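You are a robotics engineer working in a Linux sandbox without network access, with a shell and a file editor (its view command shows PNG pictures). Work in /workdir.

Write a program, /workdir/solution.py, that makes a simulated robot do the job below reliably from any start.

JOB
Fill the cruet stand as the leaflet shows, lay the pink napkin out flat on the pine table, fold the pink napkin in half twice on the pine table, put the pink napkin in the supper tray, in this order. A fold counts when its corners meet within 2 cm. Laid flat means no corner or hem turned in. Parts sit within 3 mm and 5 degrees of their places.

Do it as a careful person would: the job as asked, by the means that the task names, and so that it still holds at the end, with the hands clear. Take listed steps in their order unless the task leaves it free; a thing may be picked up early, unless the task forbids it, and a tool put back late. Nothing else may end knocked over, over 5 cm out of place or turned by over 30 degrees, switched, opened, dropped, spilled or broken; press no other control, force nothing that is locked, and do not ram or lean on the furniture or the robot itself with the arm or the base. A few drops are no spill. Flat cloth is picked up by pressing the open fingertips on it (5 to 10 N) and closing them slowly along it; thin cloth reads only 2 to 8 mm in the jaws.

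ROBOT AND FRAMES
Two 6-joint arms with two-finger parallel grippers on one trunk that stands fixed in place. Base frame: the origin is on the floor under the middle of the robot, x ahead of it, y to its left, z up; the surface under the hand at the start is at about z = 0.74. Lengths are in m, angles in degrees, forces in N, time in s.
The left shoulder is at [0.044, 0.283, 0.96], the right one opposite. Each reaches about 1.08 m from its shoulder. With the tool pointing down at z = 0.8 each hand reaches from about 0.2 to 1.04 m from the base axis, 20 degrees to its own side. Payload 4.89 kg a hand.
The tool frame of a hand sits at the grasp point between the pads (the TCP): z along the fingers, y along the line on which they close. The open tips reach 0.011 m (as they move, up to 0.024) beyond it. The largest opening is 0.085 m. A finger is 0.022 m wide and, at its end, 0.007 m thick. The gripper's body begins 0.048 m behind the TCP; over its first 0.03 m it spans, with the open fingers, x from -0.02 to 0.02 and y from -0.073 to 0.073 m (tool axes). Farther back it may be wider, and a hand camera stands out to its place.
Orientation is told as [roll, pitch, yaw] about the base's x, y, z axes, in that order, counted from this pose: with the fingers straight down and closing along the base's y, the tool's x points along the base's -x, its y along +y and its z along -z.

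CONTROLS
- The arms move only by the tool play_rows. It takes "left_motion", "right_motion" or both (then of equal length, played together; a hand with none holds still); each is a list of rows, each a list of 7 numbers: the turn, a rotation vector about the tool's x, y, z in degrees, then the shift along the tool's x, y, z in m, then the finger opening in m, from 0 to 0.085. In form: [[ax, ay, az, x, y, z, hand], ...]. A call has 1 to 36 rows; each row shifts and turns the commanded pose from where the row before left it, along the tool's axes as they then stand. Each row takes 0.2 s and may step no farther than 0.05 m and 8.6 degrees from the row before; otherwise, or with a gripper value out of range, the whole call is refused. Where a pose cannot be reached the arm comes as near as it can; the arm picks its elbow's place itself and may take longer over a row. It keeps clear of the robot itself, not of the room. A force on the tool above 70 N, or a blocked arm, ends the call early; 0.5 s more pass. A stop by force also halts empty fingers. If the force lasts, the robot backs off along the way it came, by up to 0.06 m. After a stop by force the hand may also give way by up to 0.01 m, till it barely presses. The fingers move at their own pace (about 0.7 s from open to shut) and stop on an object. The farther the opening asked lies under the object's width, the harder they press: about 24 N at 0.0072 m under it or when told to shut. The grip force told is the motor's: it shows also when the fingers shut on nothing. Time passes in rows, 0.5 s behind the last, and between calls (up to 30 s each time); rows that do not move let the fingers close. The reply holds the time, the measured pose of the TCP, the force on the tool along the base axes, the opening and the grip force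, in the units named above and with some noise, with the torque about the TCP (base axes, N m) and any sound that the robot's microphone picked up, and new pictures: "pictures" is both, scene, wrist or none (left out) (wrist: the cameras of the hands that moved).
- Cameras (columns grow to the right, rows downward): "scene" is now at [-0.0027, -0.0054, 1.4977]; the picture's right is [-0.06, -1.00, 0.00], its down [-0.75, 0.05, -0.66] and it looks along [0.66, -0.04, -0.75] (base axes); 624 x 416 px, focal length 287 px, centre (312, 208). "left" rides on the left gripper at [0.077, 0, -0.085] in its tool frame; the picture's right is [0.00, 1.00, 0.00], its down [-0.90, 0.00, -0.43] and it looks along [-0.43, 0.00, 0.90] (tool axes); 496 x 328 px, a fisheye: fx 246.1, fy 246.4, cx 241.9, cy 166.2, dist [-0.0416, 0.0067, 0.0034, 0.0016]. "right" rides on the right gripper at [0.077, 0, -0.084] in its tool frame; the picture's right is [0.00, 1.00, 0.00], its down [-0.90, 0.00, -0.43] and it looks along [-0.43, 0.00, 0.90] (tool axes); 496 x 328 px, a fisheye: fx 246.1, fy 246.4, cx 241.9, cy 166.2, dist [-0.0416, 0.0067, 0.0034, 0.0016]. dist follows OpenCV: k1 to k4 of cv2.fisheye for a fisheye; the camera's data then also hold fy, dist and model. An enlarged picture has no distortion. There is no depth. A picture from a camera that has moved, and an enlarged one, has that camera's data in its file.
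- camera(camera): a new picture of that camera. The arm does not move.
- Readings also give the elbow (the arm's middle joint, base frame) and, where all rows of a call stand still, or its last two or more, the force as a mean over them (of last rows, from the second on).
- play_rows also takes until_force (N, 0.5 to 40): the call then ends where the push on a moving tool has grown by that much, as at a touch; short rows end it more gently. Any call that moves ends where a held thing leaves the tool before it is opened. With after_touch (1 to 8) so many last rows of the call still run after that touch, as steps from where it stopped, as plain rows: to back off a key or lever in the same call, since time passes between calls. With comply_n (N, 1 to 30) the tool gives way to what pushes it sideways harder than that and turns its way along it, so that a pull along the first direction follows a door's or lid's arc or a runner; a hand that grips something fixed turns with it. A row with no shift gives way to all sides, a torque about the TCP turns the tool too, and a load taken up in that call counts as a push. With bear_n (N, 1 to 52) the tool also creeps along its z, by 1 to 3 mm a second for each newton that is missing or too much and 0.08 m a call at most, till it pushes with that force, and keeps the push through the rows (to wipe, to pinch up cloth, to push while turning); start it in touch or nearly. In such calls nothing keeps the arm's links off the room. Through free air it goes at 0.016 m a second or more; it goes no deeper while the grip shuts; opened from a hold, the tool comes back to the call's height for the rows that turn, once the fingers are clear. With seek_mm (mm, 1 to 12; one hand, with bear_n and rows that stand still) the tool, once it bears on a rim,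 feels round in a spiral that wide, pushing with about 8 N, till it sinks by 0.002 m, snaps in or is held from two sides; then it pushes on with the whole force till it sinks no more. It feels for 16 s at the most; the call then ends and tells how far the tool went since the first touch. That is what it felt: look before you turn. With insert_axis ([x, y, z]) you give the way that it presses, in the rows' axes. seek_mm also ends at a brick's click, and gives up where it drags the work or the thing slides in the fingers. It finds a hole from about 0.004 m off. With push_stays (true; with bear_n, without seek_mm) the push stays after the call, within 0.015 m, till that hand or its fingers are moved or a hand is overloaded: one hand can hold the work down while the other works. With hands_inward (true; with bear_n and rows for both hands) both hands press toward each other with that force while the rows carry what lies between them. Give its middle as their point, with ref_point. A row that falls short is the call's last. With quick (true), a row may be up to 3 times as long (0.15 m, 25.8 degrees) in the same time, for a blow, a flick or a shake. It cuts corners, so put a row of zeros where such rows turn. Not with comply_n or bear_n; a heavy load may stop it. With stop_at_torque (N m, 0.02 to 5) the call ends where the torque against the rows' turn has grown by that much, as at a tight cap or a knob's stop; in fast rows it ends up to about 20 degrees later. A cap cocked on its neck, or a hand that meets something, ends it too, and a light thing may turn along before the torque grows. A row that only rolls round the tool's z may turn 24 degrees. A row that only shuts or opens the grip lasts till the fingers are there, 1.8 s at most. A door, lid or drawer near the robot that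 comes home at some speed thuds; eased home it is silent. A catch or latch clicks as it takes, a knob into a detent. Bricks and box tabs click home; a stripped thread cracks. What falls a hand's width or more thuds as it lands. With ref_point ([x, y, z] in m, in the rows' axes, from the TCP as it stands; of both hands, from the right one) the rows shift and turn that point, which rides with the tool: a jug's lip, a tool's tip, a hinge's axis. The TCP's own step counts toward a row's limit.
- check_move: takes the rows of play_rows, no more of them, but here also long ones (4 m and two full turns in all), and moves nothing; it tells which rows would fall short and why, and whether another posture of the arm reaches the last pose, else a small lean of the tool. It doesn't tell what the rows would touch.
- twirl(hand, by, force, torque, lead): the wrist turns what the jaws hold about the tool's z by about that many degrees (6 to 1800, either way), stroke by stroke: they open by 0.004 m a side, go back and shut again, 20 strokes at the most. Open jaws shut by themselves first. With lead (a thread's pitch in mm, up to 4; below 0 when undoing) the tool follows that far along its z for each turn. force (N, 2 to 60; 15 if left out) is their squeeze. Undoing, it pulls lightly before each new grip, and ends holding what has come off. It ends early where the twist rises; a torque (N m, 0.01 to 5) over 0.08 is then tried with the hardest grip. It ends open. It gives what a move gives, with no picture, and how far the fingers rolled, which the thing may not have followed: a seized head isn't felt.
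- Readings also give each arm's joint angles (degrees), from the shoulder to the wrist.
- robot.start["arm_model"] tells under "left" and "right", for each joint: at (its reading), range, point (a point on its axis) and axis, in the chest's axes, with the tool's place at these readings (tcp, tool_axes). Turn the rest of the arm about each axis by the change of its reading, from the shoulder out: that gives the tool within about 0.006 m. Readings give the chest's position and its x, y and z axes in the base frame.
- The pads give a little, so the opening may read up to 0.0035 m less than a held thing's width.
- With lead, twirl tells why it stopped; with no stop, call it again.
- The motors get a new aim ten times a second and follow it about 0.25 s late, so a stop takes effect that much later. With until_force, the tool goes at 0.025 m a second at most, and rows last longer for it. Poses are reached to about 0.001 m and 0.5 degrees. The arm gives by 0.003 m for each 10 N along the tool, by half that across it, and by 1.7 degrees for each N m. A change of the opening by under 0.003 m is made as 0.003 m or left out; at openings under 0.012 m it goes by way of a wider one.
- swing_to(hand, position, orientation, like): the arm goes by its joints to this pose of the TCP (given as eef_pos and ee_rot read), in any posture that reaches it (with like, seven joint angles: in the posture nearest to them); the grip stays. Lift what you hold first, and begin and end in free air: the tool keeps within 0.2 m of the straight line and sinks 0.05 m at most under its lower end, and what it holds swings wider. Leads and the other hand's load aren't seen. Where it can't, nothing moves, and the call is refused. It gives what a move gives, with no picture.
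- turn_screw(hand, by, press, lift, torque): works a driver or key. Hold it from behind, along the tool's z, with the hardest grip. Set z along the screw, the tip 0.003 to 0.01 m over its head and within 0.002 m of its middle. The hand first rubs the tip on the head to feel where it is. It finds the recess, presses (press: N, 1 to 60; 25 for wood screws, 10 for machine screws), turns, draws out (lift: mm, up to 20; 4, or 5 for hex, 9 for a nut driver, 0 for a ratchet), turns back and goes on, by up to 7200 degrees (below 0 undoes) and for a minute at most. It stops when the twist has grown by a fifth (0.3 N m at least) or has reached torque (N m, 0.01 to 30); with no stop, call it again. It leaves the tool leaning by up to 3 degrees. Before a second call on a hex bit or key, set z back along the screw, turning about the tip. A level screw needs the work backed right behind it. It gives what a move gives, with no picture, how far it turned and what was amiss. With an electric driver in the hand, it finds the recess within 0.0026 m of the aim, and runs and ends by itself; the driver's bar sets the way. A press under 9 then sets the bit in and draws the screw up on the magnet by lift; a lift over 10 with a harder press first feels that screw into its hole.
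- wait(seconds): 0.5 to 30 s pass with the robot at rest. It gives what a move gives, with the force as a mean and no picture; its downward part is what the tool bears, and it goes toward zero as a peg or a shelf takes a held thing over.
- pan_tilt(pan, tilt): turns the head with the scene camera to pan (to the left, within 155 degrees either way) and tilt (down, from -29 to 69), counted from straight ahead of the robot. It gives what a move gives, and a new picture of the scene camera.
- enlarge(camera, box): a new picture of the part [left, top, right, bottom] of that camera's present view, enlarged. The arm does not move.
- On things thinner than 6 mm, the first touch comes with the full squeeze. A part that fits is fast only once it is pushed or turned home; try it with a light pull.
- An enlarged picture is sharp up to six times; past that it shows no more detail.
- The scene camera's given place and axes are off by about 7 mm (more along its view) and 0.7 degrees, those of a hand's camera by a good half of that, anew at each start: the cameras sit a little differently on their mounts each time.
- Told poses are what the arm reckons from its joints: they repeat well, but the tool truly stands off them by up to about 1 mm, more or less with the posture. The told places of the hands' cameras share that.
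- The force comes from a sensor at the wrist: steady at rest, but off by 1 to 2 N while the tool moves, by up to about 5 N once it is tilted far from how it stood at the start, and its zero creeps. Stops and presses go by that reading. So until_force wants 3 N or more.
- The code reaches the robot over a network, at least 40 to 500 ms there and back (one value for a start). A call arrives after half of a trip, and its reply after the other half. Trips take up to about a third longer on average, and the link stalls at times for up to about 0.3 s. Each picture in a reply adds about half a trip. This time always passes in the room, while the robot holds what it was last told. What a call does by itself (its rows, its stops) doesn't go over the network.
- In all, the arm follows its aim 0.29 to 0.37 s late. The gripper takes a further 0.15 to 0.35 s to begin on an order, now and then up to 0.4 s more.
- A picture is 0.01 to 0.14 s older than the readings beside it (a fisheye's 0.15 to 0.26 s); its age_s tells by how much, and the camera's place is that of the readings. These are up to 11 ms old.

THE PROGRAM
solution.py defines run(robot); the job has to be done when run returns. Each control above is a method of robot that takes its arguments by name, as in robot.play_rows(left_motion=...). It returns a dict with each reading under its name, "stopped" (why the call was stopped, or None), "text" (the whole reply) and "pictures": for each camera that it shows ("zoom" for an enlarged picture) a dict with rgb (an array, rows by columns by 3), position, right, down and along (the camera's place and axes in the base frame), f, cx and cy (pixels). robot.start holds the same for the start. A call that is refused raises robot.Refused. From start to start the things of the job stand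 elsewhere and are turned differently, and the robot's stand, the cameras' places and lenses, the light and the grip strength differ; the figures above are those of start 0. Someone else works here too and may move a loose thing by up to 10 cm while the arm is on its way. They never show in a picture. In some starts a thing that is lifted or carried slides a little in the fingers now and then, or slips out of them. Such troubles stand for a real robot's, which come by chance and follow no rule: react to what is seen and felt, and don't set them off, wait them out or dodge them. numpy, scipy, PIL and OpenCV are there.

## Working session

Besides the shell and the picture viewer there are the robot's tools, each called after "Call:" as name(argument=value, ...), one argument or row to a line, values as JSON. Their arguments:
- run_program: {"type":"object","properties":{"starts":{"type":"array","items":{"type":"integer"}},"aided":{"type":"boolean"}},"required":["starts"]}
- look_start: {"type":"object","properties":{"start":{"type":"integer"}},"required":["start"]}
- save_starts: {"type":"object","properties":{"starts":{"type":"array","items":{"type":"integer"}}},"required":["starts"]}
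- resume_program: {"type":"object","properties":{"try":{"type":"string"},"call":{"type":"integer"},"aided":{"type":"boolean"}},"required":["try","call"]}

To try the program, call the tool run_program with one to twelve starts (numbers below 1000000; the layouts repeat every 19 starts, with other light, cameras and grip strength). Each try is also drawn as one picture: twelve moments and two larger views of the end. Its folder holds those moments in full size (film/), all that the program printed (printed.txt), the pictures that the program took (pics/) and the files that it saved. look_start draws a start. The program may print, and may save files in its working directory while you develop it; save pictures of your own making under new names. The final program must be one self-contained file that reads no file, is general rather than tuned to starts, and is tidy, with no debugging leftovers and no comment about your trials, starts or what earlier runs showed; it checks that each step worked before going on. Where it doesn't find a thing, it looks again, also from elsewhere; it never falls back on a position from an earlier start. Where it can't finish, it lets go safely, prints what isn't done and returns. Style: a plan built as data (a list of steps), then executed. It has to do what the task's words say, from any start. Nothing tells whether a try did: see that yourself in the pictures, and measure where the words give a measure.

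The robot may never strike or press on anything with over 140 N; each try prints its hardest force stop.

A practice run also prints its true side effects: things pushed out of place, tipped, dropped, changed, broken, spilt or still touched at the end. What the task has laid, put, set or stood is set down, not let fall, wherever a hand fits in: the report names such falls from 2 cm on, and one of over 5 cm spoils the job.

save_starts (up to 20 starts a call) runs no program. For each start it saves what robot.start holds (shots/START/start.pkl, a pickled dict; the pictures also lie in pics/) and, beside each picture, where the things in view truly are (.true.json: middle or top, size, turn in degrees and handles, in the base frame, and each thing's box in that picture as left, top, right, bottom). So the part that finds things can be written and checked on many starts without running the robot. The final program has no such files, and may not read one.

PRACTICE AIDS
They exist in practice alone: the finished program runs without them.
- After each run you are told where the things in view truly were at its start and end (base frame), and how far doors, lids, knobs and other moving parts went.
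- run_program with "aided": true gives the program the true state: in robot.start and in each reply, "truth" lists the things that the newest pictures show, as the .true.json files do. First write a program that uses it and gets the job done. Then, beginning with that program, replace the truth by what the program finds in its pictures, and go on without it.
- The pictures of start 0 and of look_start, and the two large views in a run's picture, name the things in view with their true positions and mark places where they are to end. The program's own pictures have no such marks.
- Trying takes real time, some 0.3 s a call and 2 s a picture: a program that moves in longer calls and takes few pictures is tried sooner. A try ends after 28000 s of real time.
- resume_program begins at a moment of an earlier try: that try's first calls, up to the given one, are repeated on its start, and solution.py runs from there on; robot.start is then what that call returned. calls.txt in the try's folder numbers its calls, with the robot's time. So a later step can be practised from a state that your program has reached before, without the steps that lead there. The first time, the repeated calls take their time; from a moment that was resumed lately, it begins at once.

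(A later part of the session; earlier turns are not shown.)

```bash
cd /workdir; cat dev/p4_*.py
```

```text
# ---------------------------------------------------------------- what the things look like

# Tints: log colours less those of the pine table.
PALETTE = {
    "wood": [(0.0, 0.0, 0.0), (-0.25, 0.07, -0.02), (0.2, -0.05, 0.06), (-0.4, -0.01, -0.08)],
    "walnut": [(-0.45, 0.09, 0.07), (-0.7, 0.13, 0.07), (-1.05, 0.13, 0.01), (-0.35, 0.0, 0.14)],
    "white": [(0.48, -0.22, 0.39), (0.1, -0.19, 0.35), (0.55, -0.27, 0.5), (-0.25, -0.16, 0.3)],
    "pink": [(0.2, -0.02, 0.48), (-0.15, 0.08, 0.48), (-0.4, 0.42, 0.75)],
    "black": [(-1.03, -0.07, 0.19), (-1.4, -0.12, 0.25), (-0.8, -0.05, 0.13)],
    "brown": [(-1.0, 0.33, -0.2), (-0.75, 0.27, -0.15), (-1.3, 0.4, -0.1)],
    "green": [(-0.18, -0.46, -0.56), (-0.43, -0.36, -0.59), (-0.2, -0.3, -0.35)],
    "yellow": [(0.08, -0.02, -1.0), (0.12, -0.05, -0.65), (-0.5, 0.04, -0.95), (-0.94, 0.08, -0.7), (0.0, 0.02, -0.42)],
    "tray": [(-0.46, -0.52, 0.22), (-0.9, -0.5, 0.22), (-0.3, -0.42, 0.3)],
}
TINT_SPREAD = np.array([0.25, 0.06, 0.09], np.float32)

# profile: (radius, height) up the side; rims: (radius, height, degrees seen on either side of the front);
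# tips: how high over the part's foot the fingertips take it; held: its width there.
Shape = namedtuple("Shape", "profile rims tips held")
SHAKER = Shape([(0.016, 0.0), (0.016, 0.048), (0.0135, 0.054), (0.0124, 0.067)],
               [(0.016, 0.0, 75), (0.0135, 0.0536, 70), (0.0124, 0.061, 180)], 0.026, 0.032)
BOTTLE = Shape([(0.018, 0.0), (0.018, 0.049), (0.0095, 0.068), (0.0092, 0.098)],
               [(0.018, 0.0, 75), (0.018, 0.049, 110), (0.0095, 0.080, 60), (0.0092, 0.090, 180)], 0.066, 0.019)
POT = Shape([(0.02, 0.0), (0.02, 0.0415)], [(0.02, 0.0, 70), (0.02, 0.0415, 180), (0.017, 0.0415, 180)], 0.018, 0.04)
LID = Shape([(0.021, 0.006), (0.021, 0.009), (0.007, 0.012), (0.007, 0.026)],
            [(0.021, 0.008, 180), (0.007, 0.024, 180)], 0.0135, 0.014)

# hole: along the stand from its middle, left to right with the handle at the back, as on the leaflet;
# seat: the height of the part's foot there.
Part = namedtuple("Part", "shape colour hole seat")
STAND_TOP, HOLE_FLOOR = 0.02, 0.008
PARTS = {
    "salt pot": Part(SHAKER, "white", -0.098, HOLE_FLOOR),
    "pepper pot": Part(SHAKER, "black", -0.053, HOLE_FLOOR),
    "vinegar bottle": Part(BOTTLE, "brown", -0.005, HOLE_FLOOR),
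    "oil bottle": Part(BOTTLE, "green", 0.045, HOLE_FLOOR),
    "mustard pot": Part(POT, "yellow", 0.096, HOLE_FLOOR),
    "mustard lid": Part(LID, "yellow", 0.096, HOLE_FLOOR + 0.036),
}
STAND_HALF, HOLE_ROW, HOLE_PLAY = np.array([0.123, 0.034]), -0.0035, 0.001
HANDLE_ROW, HANDLE_HALF, HANDLE_TOP = 0.027, 0.031, 0.078
TABLE_HALF = np.array([0.35, 0.65])
TRAY_HALF, TRAY_FLOOR, TRAY_RIM = np.array([0.15, 0.12]), 0.004, 0.018
LEAFLET_HALF, LEAFLET_TOP, LEAFLET_LEAN = 0.21, 0.27, 0.35


class Frame(namedtuple("Frame", "centre yaw")):
    """A place and a turn on the table."""

    def to_base(self, local):
        along = direction(self.yaw)
        return self.centre + np.asarray(local) @ np.array([along, left_of(along)])

    def to_local(self, xy):
        along = direction(self.yaw)
        return (np.asarray(xy)[..., :2] - self.centre) @ np.column_stack([along, left_of(along)])

    def corners(self, half):
        return self.to_base(np.array([[1, 1], [-1, 1], [-1, -1], [1, -1]]) * half)


def colour_shares(view, wood=None):
    """For each colour of the palette, how surely each pixel has it."""
    colours = log_colours(cv2.GaussianBlur(view.rgb, (0, 0), 0.8))
    tint = (colours - (wood_colour(colours[::5, ::5]) if wood is None else wood)) / TINT_SPREAD
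    misfit = {name: np.min([np.sum((tint - np.float32(entry / TINT_SPREAD)) ** 2, -1) for entry in entries], 0)
              for name, entries in PALETTE.items()}
    least = np.min(list(misfit.values()), 0)
    weights = {name: np.exp((least - value) / 2) for name, value in misfit.items()}
    total = sum(weights.values())
    return {name: weight / total for name, weight in weights.items()}


class Sight:
    """Several pictures of the table, sorted by colour."""

    def __init__(self, views, wood=None):
        self.views = views
        self.shares = [colour_shares(view, wood) for view in views]

    def map(self, grid, colours, height=0.0):
        total, count = np.zeros(grid.shape, np.float32), np.zeros(grid.shape, np.float32)
        for view, shares in zip(self.views, self.shares):
            share, seen = view.from_above(grid, height, sum(shares[colour] for colour in colours))
            total += share * seen
            count += seen
        return total / np.maximum(count, 1)


# ---------------------------------------------------------------- finding the things

def find_table(view):
    """The frame of the pine table's top, or None. Its near edge merges with the apron, so the far one counts."""
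    grid = Grid((0.2, -1.0), (1.5, 1.0), 0.005)
    rgb, seen = view.from_above(grid)
    colours = log_colours(rgb)
    middle = seen & (np.abs(grid.xy - [0.75, 0.0]) < [0.25, 0.5]).all(-1)
    wood = morph(seen & is_wood(colours - wood_colour(colours[middle])), cv2.MORPH_CLOSE, 2)
    labels, count = ndimage.label(morph(wood, cv2.MORPH_OPEN, 7))
    sizes = np.bincount(labels.ravel(), minlength=count + 1)[1:] * grid.cell ** 2
    if sizes.sum() < 0.3:
        return None
    top = np.isin(labels, 1 + np.flatnonzero(sizes > 0.03))
    centre, size, angle = cv2.minAreaRect(grid.xy[top].astype(np.float32))
    yaw = wrap(angle + (90 if size[0] > size[1] else 0), 180)
    return Frame(np.array(centre) + direction(yaw) * (min(size) / 2 - TABLE_HALF[0]), yaw)


def match_boxes(grid, boxes, yaws):
    """The frame in which boxes, each (map, weight, low corner, high corner), have the highest weighted mean."""
    reach = int(max(np.linalg.norm(np.abs([low, high]).max(0)) for _, _, low, high in boxes) / grid.cell) + 1
    offsets = (np.moveaxis(np.indices((2 * reach + 1,) * 2), 0, -1) - reach) * grid.cell
    best = (-np.inf, None)
    for yaw in yaws:
        local = Frame(np.zeros(2), yaw).to_local(offsets)
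        score = 0
        for share, weight, low, high in boxes:
            kernel = np.all((local >= low) & (local <= high), -1).astype(np.float32)
            score = score + weight * cv2.filter2D(share, -1, kernel / kernel.sum(), borderType=cv2.BORDER_CONSTANT)
        cell = np.unravel_index(np.argmax(score), grid.shape)
        if score[cell] > best[0]:
            best = (float(score[cell]), Frame(grid.xy[cell], float(yaw)))
    return best


def match_rectangle(grid, share, half, border):
    """The rectangle that is filled with this colour and has none of it in a border round it."""
    ratio = np.prod(half) / (np.prod(half + border) - np.prod(half))
    boxes = [(share, 1 + ratio, -half, half), (share, -1 - ratio, -half - border, half + border)]
    return match_boxes(grid, boxes, np.arange(0, 180, 3))


def find_tray(sight, grid):
    score, frame = match_rectangle(grid, sight.map(grid, ["tray"], 0.01), TRAY_HALF, 0.03)
    return frame if score > 0.3 else None


def find_leaflet(sight, grid):
    """The frame of the leaflet's foot, with its second axis pointing behind it."""
    paper, wood = sight.map(grid, ["white"]), sight.map(grid, ["wood"])
    boxes = [(paper, 1.0, (-LEAFLET_HALF, 0.0), (LEAFLET_HALF, 0.025)),
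             (wood, 0.5, (-LEAFLET_HALF, -0.02), (LEAFLET_HALF, 0.0))]
    score, frame = match_boxes(grid, boxes, np.arange(-130, -49, 2))
    return frame if score > 0.95 else None


def part_probes(shape):
    """Points on a part's coloured side and points just off it: (towards the camera, sideways, up)."""
    (radius, low), (_, high) = shape.profile[:2]

    def arc(size, height, angles):
        return [(*(size * direction(angle)), height) for angle in angles]

    front, all_round = np.linspace(-60, 60, 5), np.arange(0, 360, 30)
    if shape is LID:
        return np.array(arc(0.017, high, all_round)), np.array(arc(0.026, high, all_round))
    levels = np.linspace(low + 0.003, high - 0.003, 5)
    on = [point for level in levels for point in arc(radius - 0.001, level, front)]
    off = arc(radius + 0.005, low, front) + [point for level in levels for point in arc(radius + 0.005, level, (-90, 90))]
    if shape is POT:
        on, off = on + arc(radius - 0.002, high, all_round), off + arc(radius + 0.005, high, front + 180)
    return np.array(on), np.array(off)


def facing(view, centres, offsets):
    """Offsets (towards the camera, sideways, up) from each of these places on the table, as points."""
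    towards = view.position[:2] - centres
    towards = (towards / np.linalg.norm(towards, axis=-1, keepdims=True))[:, None]
    xy = centres[:, None] + offsets[:, :1] * towards + offsets[:, 1:2] * towards[..., ::-1] * [-1, 1]
    return at_height(xy, offsets[:, 2])


def find_part(sight, name, places):
    """The one of these places where the part stands on the table, or None."""
    part = PARTS[name]
    on, off = part_probes(part.shape)
    best, found = 0.55, None
    for view, shares in zip(sight.views, sight.shares):
        share = shares[part.colour]
        probe = facing(view, places, on[2:3])[:, 0]
        likely = places[view.shows(probe) & (sample(share, view.project(probe)) > 0.3)]
        if len(likely):
            score = (sample(share, view.project(facing(view, likely, on))).mean(1)
                     - sample(share, view.project(facing(view, likely, off)), 1).mean(1))
            if score.max() > best:
                near = np.linalg.norm(likely - likely[score.argmax()], axis=1) < 0.008
                best, found = score.max(), likely[near & (score > score.max() - 0.05)].mean(0)
    return found


def cloth_mask(sight, grid, height=0.0, allowed=True):
    """The patch of the map that the napkin covers: the pale one with the most pink in it."""
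    pink = sight.map(grid, ["pink"], height)
    pale = allowed & (pink + sight.map(grid, ["white"], height) > 0.5)
    labels, count = ndimage.label(morph(pale, cv2.MORPH_CLOSE, 0.003 / grid.cell))
    amounts = ndimage.sum(pink, labels, np.arange(1, count + 1)) * grid.cell ** 2
    if not count or amounts.max() < 0.0005:
        return None
    return ndimage.binary_fill_holes(labels == 1 + amounts.argmax())


# ---------------------------------------------------------------- fitting outlines to edges

def ring(centre, radius, angles):
    """Points of a level circle, and its tangents."""
    spokes = np.column_stack([direction(np.asarray(angles, float)).T, np.zeros(len(angles))])
    return centre + radius * spokes, np.cross([0, 0, 1], spokes)


def line(start, end, count):
    return np.linspace(start, end, count), np.tile(unit(np.subtract(end, start)), (count, 1))


def joined(pieces):
    return tuple(np.vstack(column) for column in zip(*pieces))


def part_outline(shape, foot, view, lean=np.eye(3), sunk=0.0):
    """The edges that the view shows of a part with its foot at this point, so far sunk into a hole."""
    eye = lean.T @ (view.position - foot)
    front = heading(eye)
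    pieces = [ring([0, 0, height], radius, front + np.linspace(-half, half, 30, endpoint=half < 180))
              for radius, height, half in shape.rims]
    (radius, low), (_, high) = shape.profile[:2]
    if shape is not LID:
        aside = np.degrees(np.arccos(min(radius / np.linalg.norm(eye[:2]), 1.0)))
        for angle in (front - aside, front + aside):
            side = radius * direction(angle)
            pieces.append(line([*side, low + 0.004], [*side, high - 0.004], 12))
    points, tangents = joined(pieces)
    shown = points[:, 2] >= sunk
    return foot + points[shown] @ lean.T, tangents[shown] @ lean.T


def part_solids(shape, foot, lean=np.eye(3)):
    """The part as convex sets of points, a little oversize."""
    rings = [ring([0, 0, height], radius + 0.002, np.arange(0, 360, 30))[0] for radius, height in shape.profile]
    return [foot + np.vstack(pair) @ lean.T for pair in zip(rings, rings[1:])]


def hole_of(stand, name):
    return stand.to_base([PARTS[name].hole, HOLE_ROW])


def stand_outline(stand):
    pieces = [ring(at_height(hole_of(stand, name), STAND_TOP), part.shape.profile[0][0] + HOLE_PLAY, np.arange(0, 360, 9))
              for name, part in PARTS.items() if part.shape is not LID]
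    corners = at_height(stand.corners(STAND_HALF), STAND_TOP)
    pieces += [line(a + 0.06 * (b - a), b - 0.06 * (b - a), int(distance(a, b) / 0.008))
               for a, b in zip(corners, np.roll(corners, 1, 0))]
    return joined(pieces)


def covered_by(view, solids):
    """The pixels that these convex sets of points cover."""
    mask = np.zeros(view.rgb.shape[:2], np.uint8)
    for solid in solids:
        pixels = np.clip(view.project(solid), -5000, 5000).astype(np.float32)
        cv2.fillConvexPoly(mask, np.round(cv2.convexHull(pixels)).astype(np.int32), 1)
    return mask.astype(np.float32)


class Edges:
    """The colour edges of a picture, without those that the given solids hide."""

    def __init__(self, view, solids=()):
        self.view = view
        colours = cv2.GaussianBlur(log_colours(view.rgb), (0, 0), 1.2)
        self.slopes = [np.ascontiguousarray(slope) for slope in np.gradient(colours, axis=(1, 0))]
        self.hidden = covered_by(view, solids)

    def across(self, points, tangents):
        """The outline's pixels, its normals in the picture, and which of them can be seen."""
        pixels = self.view.project(points)
        along = self.view.project(points + 1e-4 * tangents) - pixels
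        normals = along[..., ::-1] * [1, -1] / np.maximum(np.linalg.norm(along, axis=-1, keepdims=True), 1e-9)
        return pixels, normals, self.view.shows(points, 5) & (sample(self.hidden, pixels) < 0.5)

    def strength(self, pixels, normals):
        return np.linalg.norm(sum(sample(slope, pixels) * normals[..., i:i + 1] for i, slope in enumerate(self.slopes)), axis=-1)

    def best_shift(self, outline, shifts):
        """The one of these shifts that lays the outline on the strongest edges."""
        points, tangents = outline
        _, normals, seen = self.across(points, tangents)
        if not seen.any():
            return np.zeros(3)
        strength = self.strength(self.view.project(points[seen] + shifts[:, None]), normals[seen])
        return shifts[np.argmax(np.sqrt(np.minimum(strength, 0.08)).mean(1))]

    def fit(self, outline, start, freedom):
        """Draw outline(values) onto the nearest edges. Returns the values and the share that then lies on edges."""
        values = start = np.asarray(start, float)
        scale = self.view.focal[0] / distance(self.view.position, outline(start)[0].mean(0))
        for reach in (0.003, 0.002, 0.0012, 0.001):
            pixels, normals, seen = self.across(*outline(values))
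            if seen.sum() < 20:
                return start, 0.0
            steps = np.arange(-1, 1.001, 0.05) * max(reach * scale, 2.5)
            strength = self.strength(pixels[:, None] + steps[:, None] * normals[:, None], normals[:, None])
            peak = strength.argmax(1)
            target = pixels + steps[peak, None] * normals
            weight = seen * (peak > 0) * (peak < len(steps) - 1) * np.clip(strength.max(1) / 0.04, 0, 1)
            noise = max(0.0003 * scale, 0.5)

            def misfit(trial):
                off = np.sum((self.view.project(outline(trial)[0]) - target) * normals, 1) / noise
                return np.concatenate([weight * off / np.sqrt(1 + np.abs(off)), 2 * (trial - start) / freedom])

            values = least_squares(misfit, values, x_scale=freedom, max_nfev=8).x
        off = np.abs(np.sum((self.view.project(outline(values)[0]) - target) * normals, 1))
        return values, float(np.mean(((off < 2 * noise) & (weight > 0.3))[seen]))


def shifts_within(reach, step):
    offsets = Grid.around((0, 0), reach, step).xy.reshape(-1, 2)
    return np.column_stack([offsets, np.zeros(len(offsets))])


def fit_part(edges, shape, foot, reach, sunk=0.0):
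    """The foot of an upright part within reach of this one, and the share of its outline that is seen."""

    def outline(xy):
        return part_outline(shape, np.append(xy, foot[2]), edges.view, sunk=sunk)

    start = foot[:2] + edges.best_shift(outline(foot[:2]), shifts_within(reach, 0.0007))[:2]
    xy, support = edges.fit(outline, start, np.full(2, 0.003))
    return np.append(xy, foot[2]), support


def fit_stand(edges, stand, reach):
    centre = stand.centre + edges.best_shift(stand_outline(stand), shifts_within(reach, 0.001))[:2]
    values, support = edges.fit(lambda values: stand_outline(Frame(values[:2], values[2])),
                                [*centre, stand.yaw], np.array([0.004, 0.004, 3.0]))
    return Frame(values[:2], float(values[2])), support


def find_stand(sight, grid, allowed, contents):
    """The stand's frame, its way round told by the sizes of its holes; or None. contents(stand) is what stands in it."""
    share = sight.map(grid, ["walnut", "brown"], 0.015) * allowed
    for _ in range(3):
        _, rough = match_rectangle(grid, share, STAND_HALF, 0.015)
        corners = at_height(rough.corners(STAND_HALF + 0.01), STAND_TOP)
        view = max(sight.views, key=lambda view: view.shows(corners).sum())
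        fits = []
        for turn in (0, 180):
            edges = Edges(view, contents(Frame(rough.centre, rough.yaw + turn)))
            fits += [fit_stand(edges, Frame(rough.centre, rough.yaw + turn + slant), 0.014) for slant in (-4, 0, 4)]
        stand, support = max(fits, key=lambda fit: fit[1])
        if support > 0.55:
            return stand
        share = share * ~grid.polygon(rough.corners(STAND_HALF * 0.7))
    return None


def fit_table(views, table):
    """The table's frame, set right by its near edge as these views from over the table show it; or None."""
    strip = Grid((-0.1, -0.5), (0.1, 0.5), 0.002)
    points = at_height(table.to_base(strip.xy - [TABLE_HALF[0], 0.0]), 0.0)
    seen = np.array([view.shows(points) for view in views])
    wood = np.array([sample(colour_shares(view)["wood"], view.project(points)) for view in views])
    profile = (wood * seen).sum((0, 2)) / np.maximum(seen.sum((0, 2)), 1)
    step = np.convolve(profile, [1] * 8 + [-1] * 8, "valid").argmax() + 7.5
    rough = strip.low[0] + step * strip.cell - TABLE_HALF[0]
    marks = []
    for view in views:
        middle = table.to_local(view.position)[1]

        def outline(ends):
            return line(*at_height(table.to_base([[ends[0], middle - 0.15], [ends[1], middle + 0.15]]), 0.0), 60)

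        ends, support = Edges(view).fit(outline, [rough, rough], np.full(2, 0.006))
        if support > 0.8:
            marks.append((middle, ends.mean()))
    if len(marks) < 2 or np.ptp([middle for middle, _ in marks]) < 0.2:
        return None
    across, depth = np.transpose(marks)
    slope, edge = least_squares(lambda values: np.polyval(values, across) - depth, [0.0, rough], loss="soft_l1", f_scale=0.0005).x
    return Frame(table.to_base([edge - 0.001 + TABLE_HALF[0], 0.0]), table.yaw - np.degrees(slope))
```

```bash
cd /workdir; cat dev/p5_*.py dev/p6_*.py
```

```text
# ---------------------------------------------------------------- the hand among the things

def box_corners(x, y, z):
    return np.array(list(itertools.product(x, y, z)), float)


def hand_boxes(opening):
    """Fingers, gripper, camera and wrist as boxes in the tool's frame: ranges of x, y and z."""
    tip, gap = fingertip(opening), opening / 2
    fingers = [((-half, half), (side * gap, side * (gap + thick)), reach) for side in (-1, 1)
               for half, thick, reach in ((0.011, 0.0075, (tip - 0.038, tip)), (0.014, 0.03, (-0.045, tip - 0.036)))]
    span = 0.056 + 0.2 * opening
    return fingers + [((-0.02, 0.02), (-span, span), (-0.078, -0.045)), ((-0.04, 0.04), (-0.063, 0.063), (-0.15, -0.078)),
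                      ((0.04, 0.1), (-0.022, 0.022), (-0.12, -0.068)), ((-0.05, 0.05), (-0.05, 0.05), (-0.3, -0.15))]


def hand_solids(pose, oversize):
    boxes = [box_corners(*box) for box in hand_boxes(pose.opening)]
    return [pose.position + (box + oversize * np.sign(box - box.mean(0))) @ pose.axes.T for box in boxes]


def finger_solids(pose):
    """What of the hand its own camera sees."""
    return hand_solids(pose, 0.0015)[:5]


def hand_points(pose):
    """Points on the hand's underside."""
    points = [box_corners(np.linspace(*x, int(abs(x[1] - x[0]) / 0.012) + 2), np.linspace(*y, int(abs(y[1] - y[0]) / 0.012) + 2), z[1:])
              for x, y, z in hand_boxes(pose.opening)]
    return pose.position + np.vstack(points) @ pose.axes.T


def room_left(points, posts):
    """The least gap between the points and upright posts, each (x, y, radius, top over the table)."""
    posts = posts[np.all((posts[:, :2] > points[:, :2].min(0) - 0.1) & (posts[:, :2] < points[:, :2].max(0) + 0.1), 1)]
    aside = np.linalg.norm(points[:, None, :2] - posts[:, :2], axis=-1) - posts[:, 2]
    return float(np.min(np.maximum(aside, points[:, 2:] - TABLE_Z - posts[:, 3]), initial=0.06))


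def posts_at(places, radius, top):
    places = np.reshape(places, (-1, 2))
    return np.column_stack([places, np.full(len(places), radius), np.full(len(places), top)])


def yaw_of(axes):
    return heading(left_of(-axes[:2, 1]))


class Scene:
    """What is known of the table and the things on it."""

    def __init__(self, rig):
        self.rig = rig
        self.table = self.grid = self.sight = None
        self.leaflet = self.tray = self.stand = self.bed = self.tray_home = None
        self.wood = {}
        self.loose = {}
        self.seated = []
        self.cloth = np.empty((0, 2))

    def foot_in(self, stand, name):
        return at_height(hole_of(stand, name), PARTS[name].seat)

    def contents(self, stand):
        """What stands up from the stand, as solids."""
        handle = [at_height(stand.to_base(box_corners(u, (HANDLE_ROW - 0.004, HANDLE_ROW + 0.004), [0])[:, :2].repeat(2, 0)), np.tile(h, 4))
                  for u, h in (((-0.035, -0.027), (STAND_TOP, HANDLE_TOP)), ((0.027, 0.035), (STAND_TOP, HANDLE_TOP)),
                               ((-0.033, 0.033), (HANDLE_TOP - 0.012, HANDLE_TOP + 0.002)))]
        return handle + [solid for name in self.seated for solid in part_solids(PARTS[name].shape, self.foot_in(stand, name))]

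    def posts(self, without=(), cloth=True):
        """All that stands on the table, as posts."""
        posts = [posts_at(self.cloth if cloth else [], 0.008, 0.04)]
        feet = {name: at_height(xy, 0.0) for name, xy in self.loose.items()}
        if self.stand:
            feet.update({name: self.foot_in(self.stand, name) for name in self.seated})
            block = box_corners(np.linspace(-0.115, 0.115, 17), (-0.026, 0.0, 0.026), [0])[:, :2]
            handle = np.linspace([-HANDLE_HALF, HANDLE_ROW], [HANDLE_HALF, HANDLE_ROW], 11)
            posts += [posts_at(self.stand.to_base(block), 0.011, STAND_TOP), posts_at(self.stand.to_base(handle), 0.0035, HANDLE_TOP)]
        for name, foot in feet.items():
            if name not in without:
                posts += [posts_at(foot[:2], radius, foot[2] - TABLE_Z + height) for radius, height in PARTS[name].shape.profile[1:]]
        if self.tray:
            corners = self.tray.corners(TRAY_HALF - 0.005)
            posts += [posts_at(np.linspace(a, b, 24), 0.007, TRAY_RIM) for a, b in zip(corners, np.roll(corners, 1, 0))]
        if self.leaflet:
            for top in np.linspace(0.03, LEAFLET_TOP, 7):
                row = np.linspace([-LEAFLET_HALF, LEAFLET_LEAN * top], [LEAFLET_HALF, LEAFLET_LEAN * top], 22)
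                posts.append(posts_at(self.leaflet.to_base(row), 0.012, top))
            posts.append(posts_at(self.leaflet.to_base(box_corners((-0.17, 0.0, 0.17), (0.14, 0.18), [0])[:, :2]), 0.05, LEAFLET_TOP))
        return np.vstack(posts)

    def is_open_table(self, xy, margin=0.0):
        """Which places lie on the table's top and not behind the leaflet, as the scene camera sees it."""
        inside = np.all(np.abs(self.table.to_local(xy)) < TABLE_HALF - margin, -1)
        if self.leaflet:
            camera = self.leaflet.to_local(self.rig.camera_now("scene").position)
            local = self.leaflet.to_local(xy)
            crossing = camera[0] + (local[..., 0] - camera[0]) * -camera[1] / np.maximum(local[..., 1] - camera[1], 1e-3)
            inside &= ~((local[..., 1] > -0.005 - margin) & (np.abs(crossing) < LEAFLET_HALF + 0.02 + margin))
        return inside

    def travel(self, goals, load=0.0):
        """Bring hands to poses over the table, round the leaflet; load is how far what they hold hangs under the TCP."""
        posts = self.posts()
        paths = {}
        for hand, goal in goals.items():
            start = self.rig.aim[hand]
            goal = Pose(*(old if new is None else new for old, new in zip(start, goal)))
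            halfway = turn_about([0, 0, 1], (yaw_of(goal.axes) - yaw_of(start.axes)) / 2) @ start.axes
            top = max(start.position[2], goal.position[2])

            def route(back):
                ends = [np.append(pose.position[:2], top) for pose in (start, goal)]
                ends = [end if reach_to_spare(hand, end, pose.axes) > 0.003 else pose.position for end, pose in zip(ends, (start, goal))]
                middle = np.append((ends[0] + ends[1])[:2] / 2 - [back, 0.0], top)
                return [Pose(ends[0], start.axes, start.opening), Pose(middle, halfway, goal.opening),
                        Pose(ends[1], goal.axes, goal.opening), goal]

            def room(path):
                between = [a._replace(position=a.position + part * (b.position - a.position), axes=(a, b)[part > 0.5].axes)
                           for a, b in zip(path[:2], path[1:3]) for part in (0.2, 0.4, 0.6, 0.8, 1.0)][:-1]
                return min(room_left(np.vstack([hand_points(pose), pose.position - [0, 0, load]]), posts) for pose in between)

            paths[hand] = max((route(back) for back in (0.0, 0.08, 0.16, 0.3)), key=lambda path: min(room(path), 0.015))
        self.rig.go(paths, rest=2)
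        self.rig.take_bearings(goals)

    def lift_hands(self, hands):
        """Raise the hands over all that stands on the table but the leaflet, and turn the fingers straight down."""
        aims = {hand: self.rig.aim[hand] for hand in hands}
        self.rig.move({hand: [Pose(at_height(aim.position, max(aim.position[2] - TABLE_Z, 0.16)), tool_axes(yaw_of(aim.axes)))]
                       for hand, aim in aims.items()})

    def park(self, hands=HANDS):
        """Take the hands out of the scene camera's view of the table."""
        places = {hand: np.array([0.4, 0.54 * SIDE[hand], 1.1]) for hand in hands}
        away = [hand for hand in hands if distance(self.rig.pose(hand).position, places[hand]) > 0.02]
        if away:
            self.lift_hands(away)
            self.travel({hand: Pose(places[hand], tool_axes()) for hand in away})

    def find_table(self):
        self.park()
        for pan, tilt in ((None, None), (0, 46), (0, 35), (20, 46), (-20, 46)):
            if pan is not None:
                self.rig.turn_head(pan, tilt)
            view = self.rig.picture("scene")
            self.table = find_table(view)
            if self.table and view.shows(at_height(self.table.corners(TABLE_HALF), 0.0), 8).all():
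                break
        if not self.table:
            raise Trouble("the pine table is not in sight")
        corners = self.table.corners(TABLE_HALF)
        self.grid = Grid(corners.min(0), corners.max(0), 0.004)

    def calibrate(self):
        """Learn how the cameras sit on their mounts, from pictures of the table's grain out of many poses."""
        rig, pictures = self.rig, {hand: [] for hand in HANDS}
        for yaw, height, ahead in ((0, 0.28, -0.14), (70, 0.21, -0.11), (0, 0.16, -0.09), (-70, 0.21, -0.17)):
            self.travel({hand: Pose(at_height(self.table.to_base([ahead, 0.05 + 0.27 * SIDE[hand]]), height),
                                    tool_axes(yaw, 10), WIDE_OPEN) for hand in HANDS})
            for hand in HANDS:
                pictures[hand].append((hand, rig.picture(hand).picture))
        self.park()
        overhead = [("scene", view.picture) for view in self.scene_views()]
        corners = self.table.corners(TABLE_HALF - 0.01)
        grid = Grid(corners.min(0), corners.max(0), 0.002)
        for hand in HANDS:
            rig.errors, _ = align_on_grain(pictures[hand], rig.errors, [hand], grid)
        rig.errors, agreement = align_on_grain(pictures["left"] + pictures["right"] + overhead, rig.errors, [*HANDS, "scene"], grid)
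        if agreement < 0.8:
            raise Trouble("the cameras' pictures of the table do not agree")
        views = {hand: [View(picture, rig.errors[hand]) for _, picture in pictures[hand]] for hand in HANDS}
        self.wood = {hand: wood_colour(np.array([log_colours(view.rgb[::4, ::4]) for view in views[hand]])) for hand in HANDS}
        table = fit_table(views["left"] + views["right"], self.table)
        if not table:
            raise Trouble("the table's near edge is not in sight")
        self.table = table

    def scene_views(self):
        return [self.rig.close_up("scene", box_around(self.table.to_base([0.0, across]), (TABLE_HALF[0], 0.24), 0.05))
                for across in (0.42, 0.0, -0.42)]

    def look_over(self):
        """Find all things anew with the scene camera."""
        self.park()
        self.take_in(Sight(self.scene_views()))

    def take_in(self, sight):
        self.sight = sight
        self.leaflet = find_leaflet(sight, self.grid) or self.leaflet
        allowed = self.is_open_table(self.grid.xy)
        self.tray = find_tray(sight, self.grid)
        self.stand = find_stand(sight, self.grid, allowed, self.contents)
        places = Grid(self.grid.low, self.grid.xy[-1, -1], 0.002).xy.reshape(-1, 2)
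        places = places[self.is_open_table(places)]
        found = {name: find_part(sight, name, places) for name in PARTS if name not in self.seated}
        self.loose = {name: xy for name, xy in found.items() if xy is not None}
        cloth = cloth_mask(sight, self.grid, 0.015, allowed)
        self.cloth = np.empty((0, 2)) if cloth is None else self.grid.xy[::3, ::3][cloth[::3, ::3]]
        for xy in self.loose.values():
            self.cloth = self.cloth[np.linalg.norm(self.cloth - xy, axis=1) > 0.03]


def survey(scene):
    scene.find_table()
    scene.calibrate()
    scene.look_over()


# ---------------------------------------------------------------- filling the stand

LOOK_HEIGHT, CARRY_HEIGHT = 0.155, 0.122
GRIP_PLAY, RELEASE_PLAY = 0.02, 0.008
Hold = namedtuple("Hold", "hand foot lean")


def grip_pose(shape, foot, yaw, pitch, play):
    axes = tool_axes(yaw, pitch)
    tips = foot + [0, 0, shape.tips + 0.011 * abs(np.sin(np.radians(pitch)))]
    return Pose(tips - axes[:, 2] * fingertip(shape.held), axes, shape.held + play)


def best_grip(hand, shape, foot, pitch, play, posts):
    """(merit, pose) of the way round to hold a part at this place that leaves the hand the most room."""
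    options = [(-1.0, None)]
    for yaw in range(-120, 121, 10):
        pose = grip_pose(shape, foot, yaw, pitch, play)
        raised = pose.position + [0, 0, CARRY_HEIGHT + 0.01]
        if reach_to_spare(hand, raised, pose.axes) > 0.004:
            room = room_left(hand_points(pose), posts)
            options.append((min(room, 0.008) + 0.1 * min(room, 0.025) - 1e-5 * abs(yaw) - 2e-4 * abs(pitch), pose))
    return max(options, key=lambda option: option[0])


def choose_grip(scene, name):
    """The hand, its lean and its pose for taking the part, such that it can also set it into the stand."""
    shape, posts = PARTS[name].shape, scene.posts(without=[name])
    options = []
    for hand, pitch in itertools.product(HANDS, (0, -15, -28)):
        take, pose = best_grip(hand, shape, at_height(scene.loose[name], 0.0), pitch, GRIP_PLAY, posts)
        put, _ = best_grip(hand, shape, scene.foot_in(scene.stand, name), pitch, RELEASE_PLAY, scene.posts([name, "mustard pot"]))
        options.append((min(take, put), hand, pitch, pose))
        if options[-1][0] > 0.004:
            break
    merit, hand, pitch, pose = max(options, key=lambda option: option[0])
    if merit < -0.02:
        raise Trouble(f"no hand can reach both the {name} and its place")
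    return hand, pitch, pose


def hand_edges(scene, hand, points, solids=()):
    """The edges in a close-up of these points from the hand's camera."""
    rig = scene.rig
    return Edges(rig.close_up(hand, points), [*finger_solids(rig.pose(hand)), *solids])


def take_part(scene, name):
    """Look at the part from close by, close the fingers on it and note how it sits in them."""
    rig, shape = scene.rig, PARTS[name].shape
    height = shape.profile[-1][1]
    hand, pitch, pose = choose_grip(scene, name)
    foot = at_height(scene.loose[name], 0.0)
    scene.travel({hand: pose._replace(position=at_height(pose.position, LOOK_HEIGHT), opening=0.07)})
    seen, support = fit_part(hand_edges(scene, hand, box_around(foot, 0.04, height)), shape, foot, 0.012)
    note("look", name, seen, support)
    if support < 0.65:
        raise Trouble(f"the {name} is not where it was")
    pose = pose._replace(position=pose.position + seen - foot)
    foot, scene.loose[name] = seen, seen[:2]
    above = pose.position + [0, 0, height - shape.tips + 0.008]
    rig.go({hand: [pose._replace(position=at_height(above, LOOK_HEIGHT))]})
    rig.go({hand: [Pose(np.maximum(above, at_height(above, 0.13)))]})
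    if rig.move({hand: [pose]}, until_force=4):
        raise Trouble(f"the fingers met something on their way down to the {name}")
    rig.grip({hand: 0.0})
    rig.go({hand: [Pose()]})
    note("grip", name, rig.width(hand), rig.squeeze(hand))
    if abs(rig.width(hand) - shape.held + 0.001) > 0.004:
        raise Trouble(f"the fingers did not close on the {name}")
    seen, support = fit_part(hand_edges(scene, hand, box_around(foot, 0.03, height)), shape, foot, 0.003)
    pose = rig.pose(hand)
    note("held", name, seen, support, pose.axes.T @ (seen - pose.position))
    foot = seen if support > 0.5 else foot
    del scene.loose[name]
    return Hold(hand, pose.axes.T @ (foot - pose.position), pose.axes.T), pitch


def held_part(rig, hold):
    """The held part's foot and axes in the base frame."""
    pose = rig.pose(hold.hand)
    return pose.position + pose.axes @ hold.foot, pose.axes @ hold.lean


def review_hold(scene, name, hold):
    """See whether the part has slid or swung between the fingers."""
    rig, shape = scene.rig, PARTS[name].shape
    pose = rig.pose(hold.hand)
    foot, lean = held_part(rig, hold)
    edges = hand_edges(scene, hold.hand, np.vstack(part_solids(shape, foot, lean) + [foot - [0, 0, 0.02]]))
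    pivot = foot + lean[:, 2] * (shape.tips + 0.01)

    def moved(values):
        swing = turn_about(pose.axes[:, 1], values[2])
        return pivot + swing @ (foot - pivot) + pose.axes[:, [0, 2]] @ values[:2], swing @ lean

    def outline(values):
        new_foot, new_lean = moved(values)
        return part_outline(shape, new_foot, edges.view, new_lean)

    values, support = edges.fit(outline, np.zeros(3), np.array([0.002, 0.003, 4.0]))
    note("review", name, values * [1000, 1000, 1], support)
    return hold


def sight_hole(scene, name, hold):
    """Where the held part's foot is to go, as the hand's camera sees it now."""
    rig = scene.rig
    solids = part_solids(PARTS[name].shape, *held_part(rig, hold))
    if PARTS[name].shape is LID:
        pot = scene.foot_in(scene.stand, "mustard pot")
        edges = hand_edges(scene, hold.hand, box_around(pot, 0.035, 0.05), solids)
        seen, support = fit_part(edges, POT, pot, 0.004, STAND_TOP)
        goal = at_height(seen, PARTS[name].seat)
    else:
        near = scene.stand.to_base([np.clip(PARTS[name].hole, -0.04, 0.04), 0.0])
        region = at_height(Frame(near, scene.stand.yaw).corners((0.095, 0.045)), STAND_TOP)
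        edges = hand_edges(scene, hold.hand, region, solids + scene.contents(scene.stand))
        stand, support = fit_stand(edges, scene.stand, 0.005)
        scene.stand = stand if support > 0.5 else scene.stand
        goal = scene.foot_in(scene.stand, name)
    note("hole", name, goal, scene.stand.yaw, support)
    return goal if support > 0.5 else None


def set_part(scene, name, hold, pitch):
    """Carry the held part over its place and lower it until it stands there."""
    rig, part, hand = scene.rig, PARTS[name], hold.hand
    rim = STAND_TOP if part.shape is not LID else part.seat + 0.006
    _, pose = best_grip(hand, part.shape, scene.foot_in(scene.stand, name), pitch, RELEASE_PLAY, scene.posts(["mustard pot"] if part.shape is LID else []))

    def holding(foot):
        return Pose(foot - pose.axes @ hold.foot, pose.axes)

    rig.go({hand: [Pose(rig.aim[hand].position + [0, 0, CARRY_HEIGHT])]}, speed=0.15)
    scene.travel({hand: holding(at_height(hole_of(scene.stand, name), CARRY_HEIGHT))}, load=hold.foot[2])
    hold = review_hold(scene, name, hold)
    goal = sight_hole(scene, name, hold)
    if goal is None:
        raise Trouble("the stand is not where it was")
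    rig.go({hand: [holding(at_height(goal, CARRY_HEIGHT)), holding(at_height(goal, rim + 0.03))]}, speed=0.12)
    rig.settle([hand])
    hold = review_hold(scene, name, hold)
    again = sight_hole(scene, name, hold)
    goal = goal if again is None else again
    rig.go({hand: [holding(at_height(goal, rim + 0.005))]}, speed=0.06)
    rig.settle([hand])
    stopped = rig.move({hand: [holding(goal - [0, 0, 0.005])]}, speed=0.01, until_force=4)
    note("down", name, stopped, held_part(rig, hold)[0] - goal, rig.force(hand))
    rig.grip({hand: part.shape.held + RELEASE_PLAY})
    rig.go({hand: [Pose()]})
    rig.go({hand: [Pose(at_height(rig.aim[hand].position, LOOK_HEIGHT + 0.01))]}, speed=0.12)
    rig.go({hand: [Pose(opening=0.07)]}, rest=2)
    edges = hand_edges(scene, hand, box_around(goal, 0.035, part.seat + part.shape.profile[-1][1]))
    seen, support = fit_part(edges, part.shape, goal, 0.005, STAND_TOP - part.seat)
    note("seated", name, seen - goal, support)
    scene.seated.append(name)


def seat_part(scene, name):
    if name not in scene.loose or not scene.stand:
        raise Trouble(f"the {name} or the stand is not in sight")
    hold, pitch = take_part(scene, name)
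    set_part(scene, name, hold, pitch)
```

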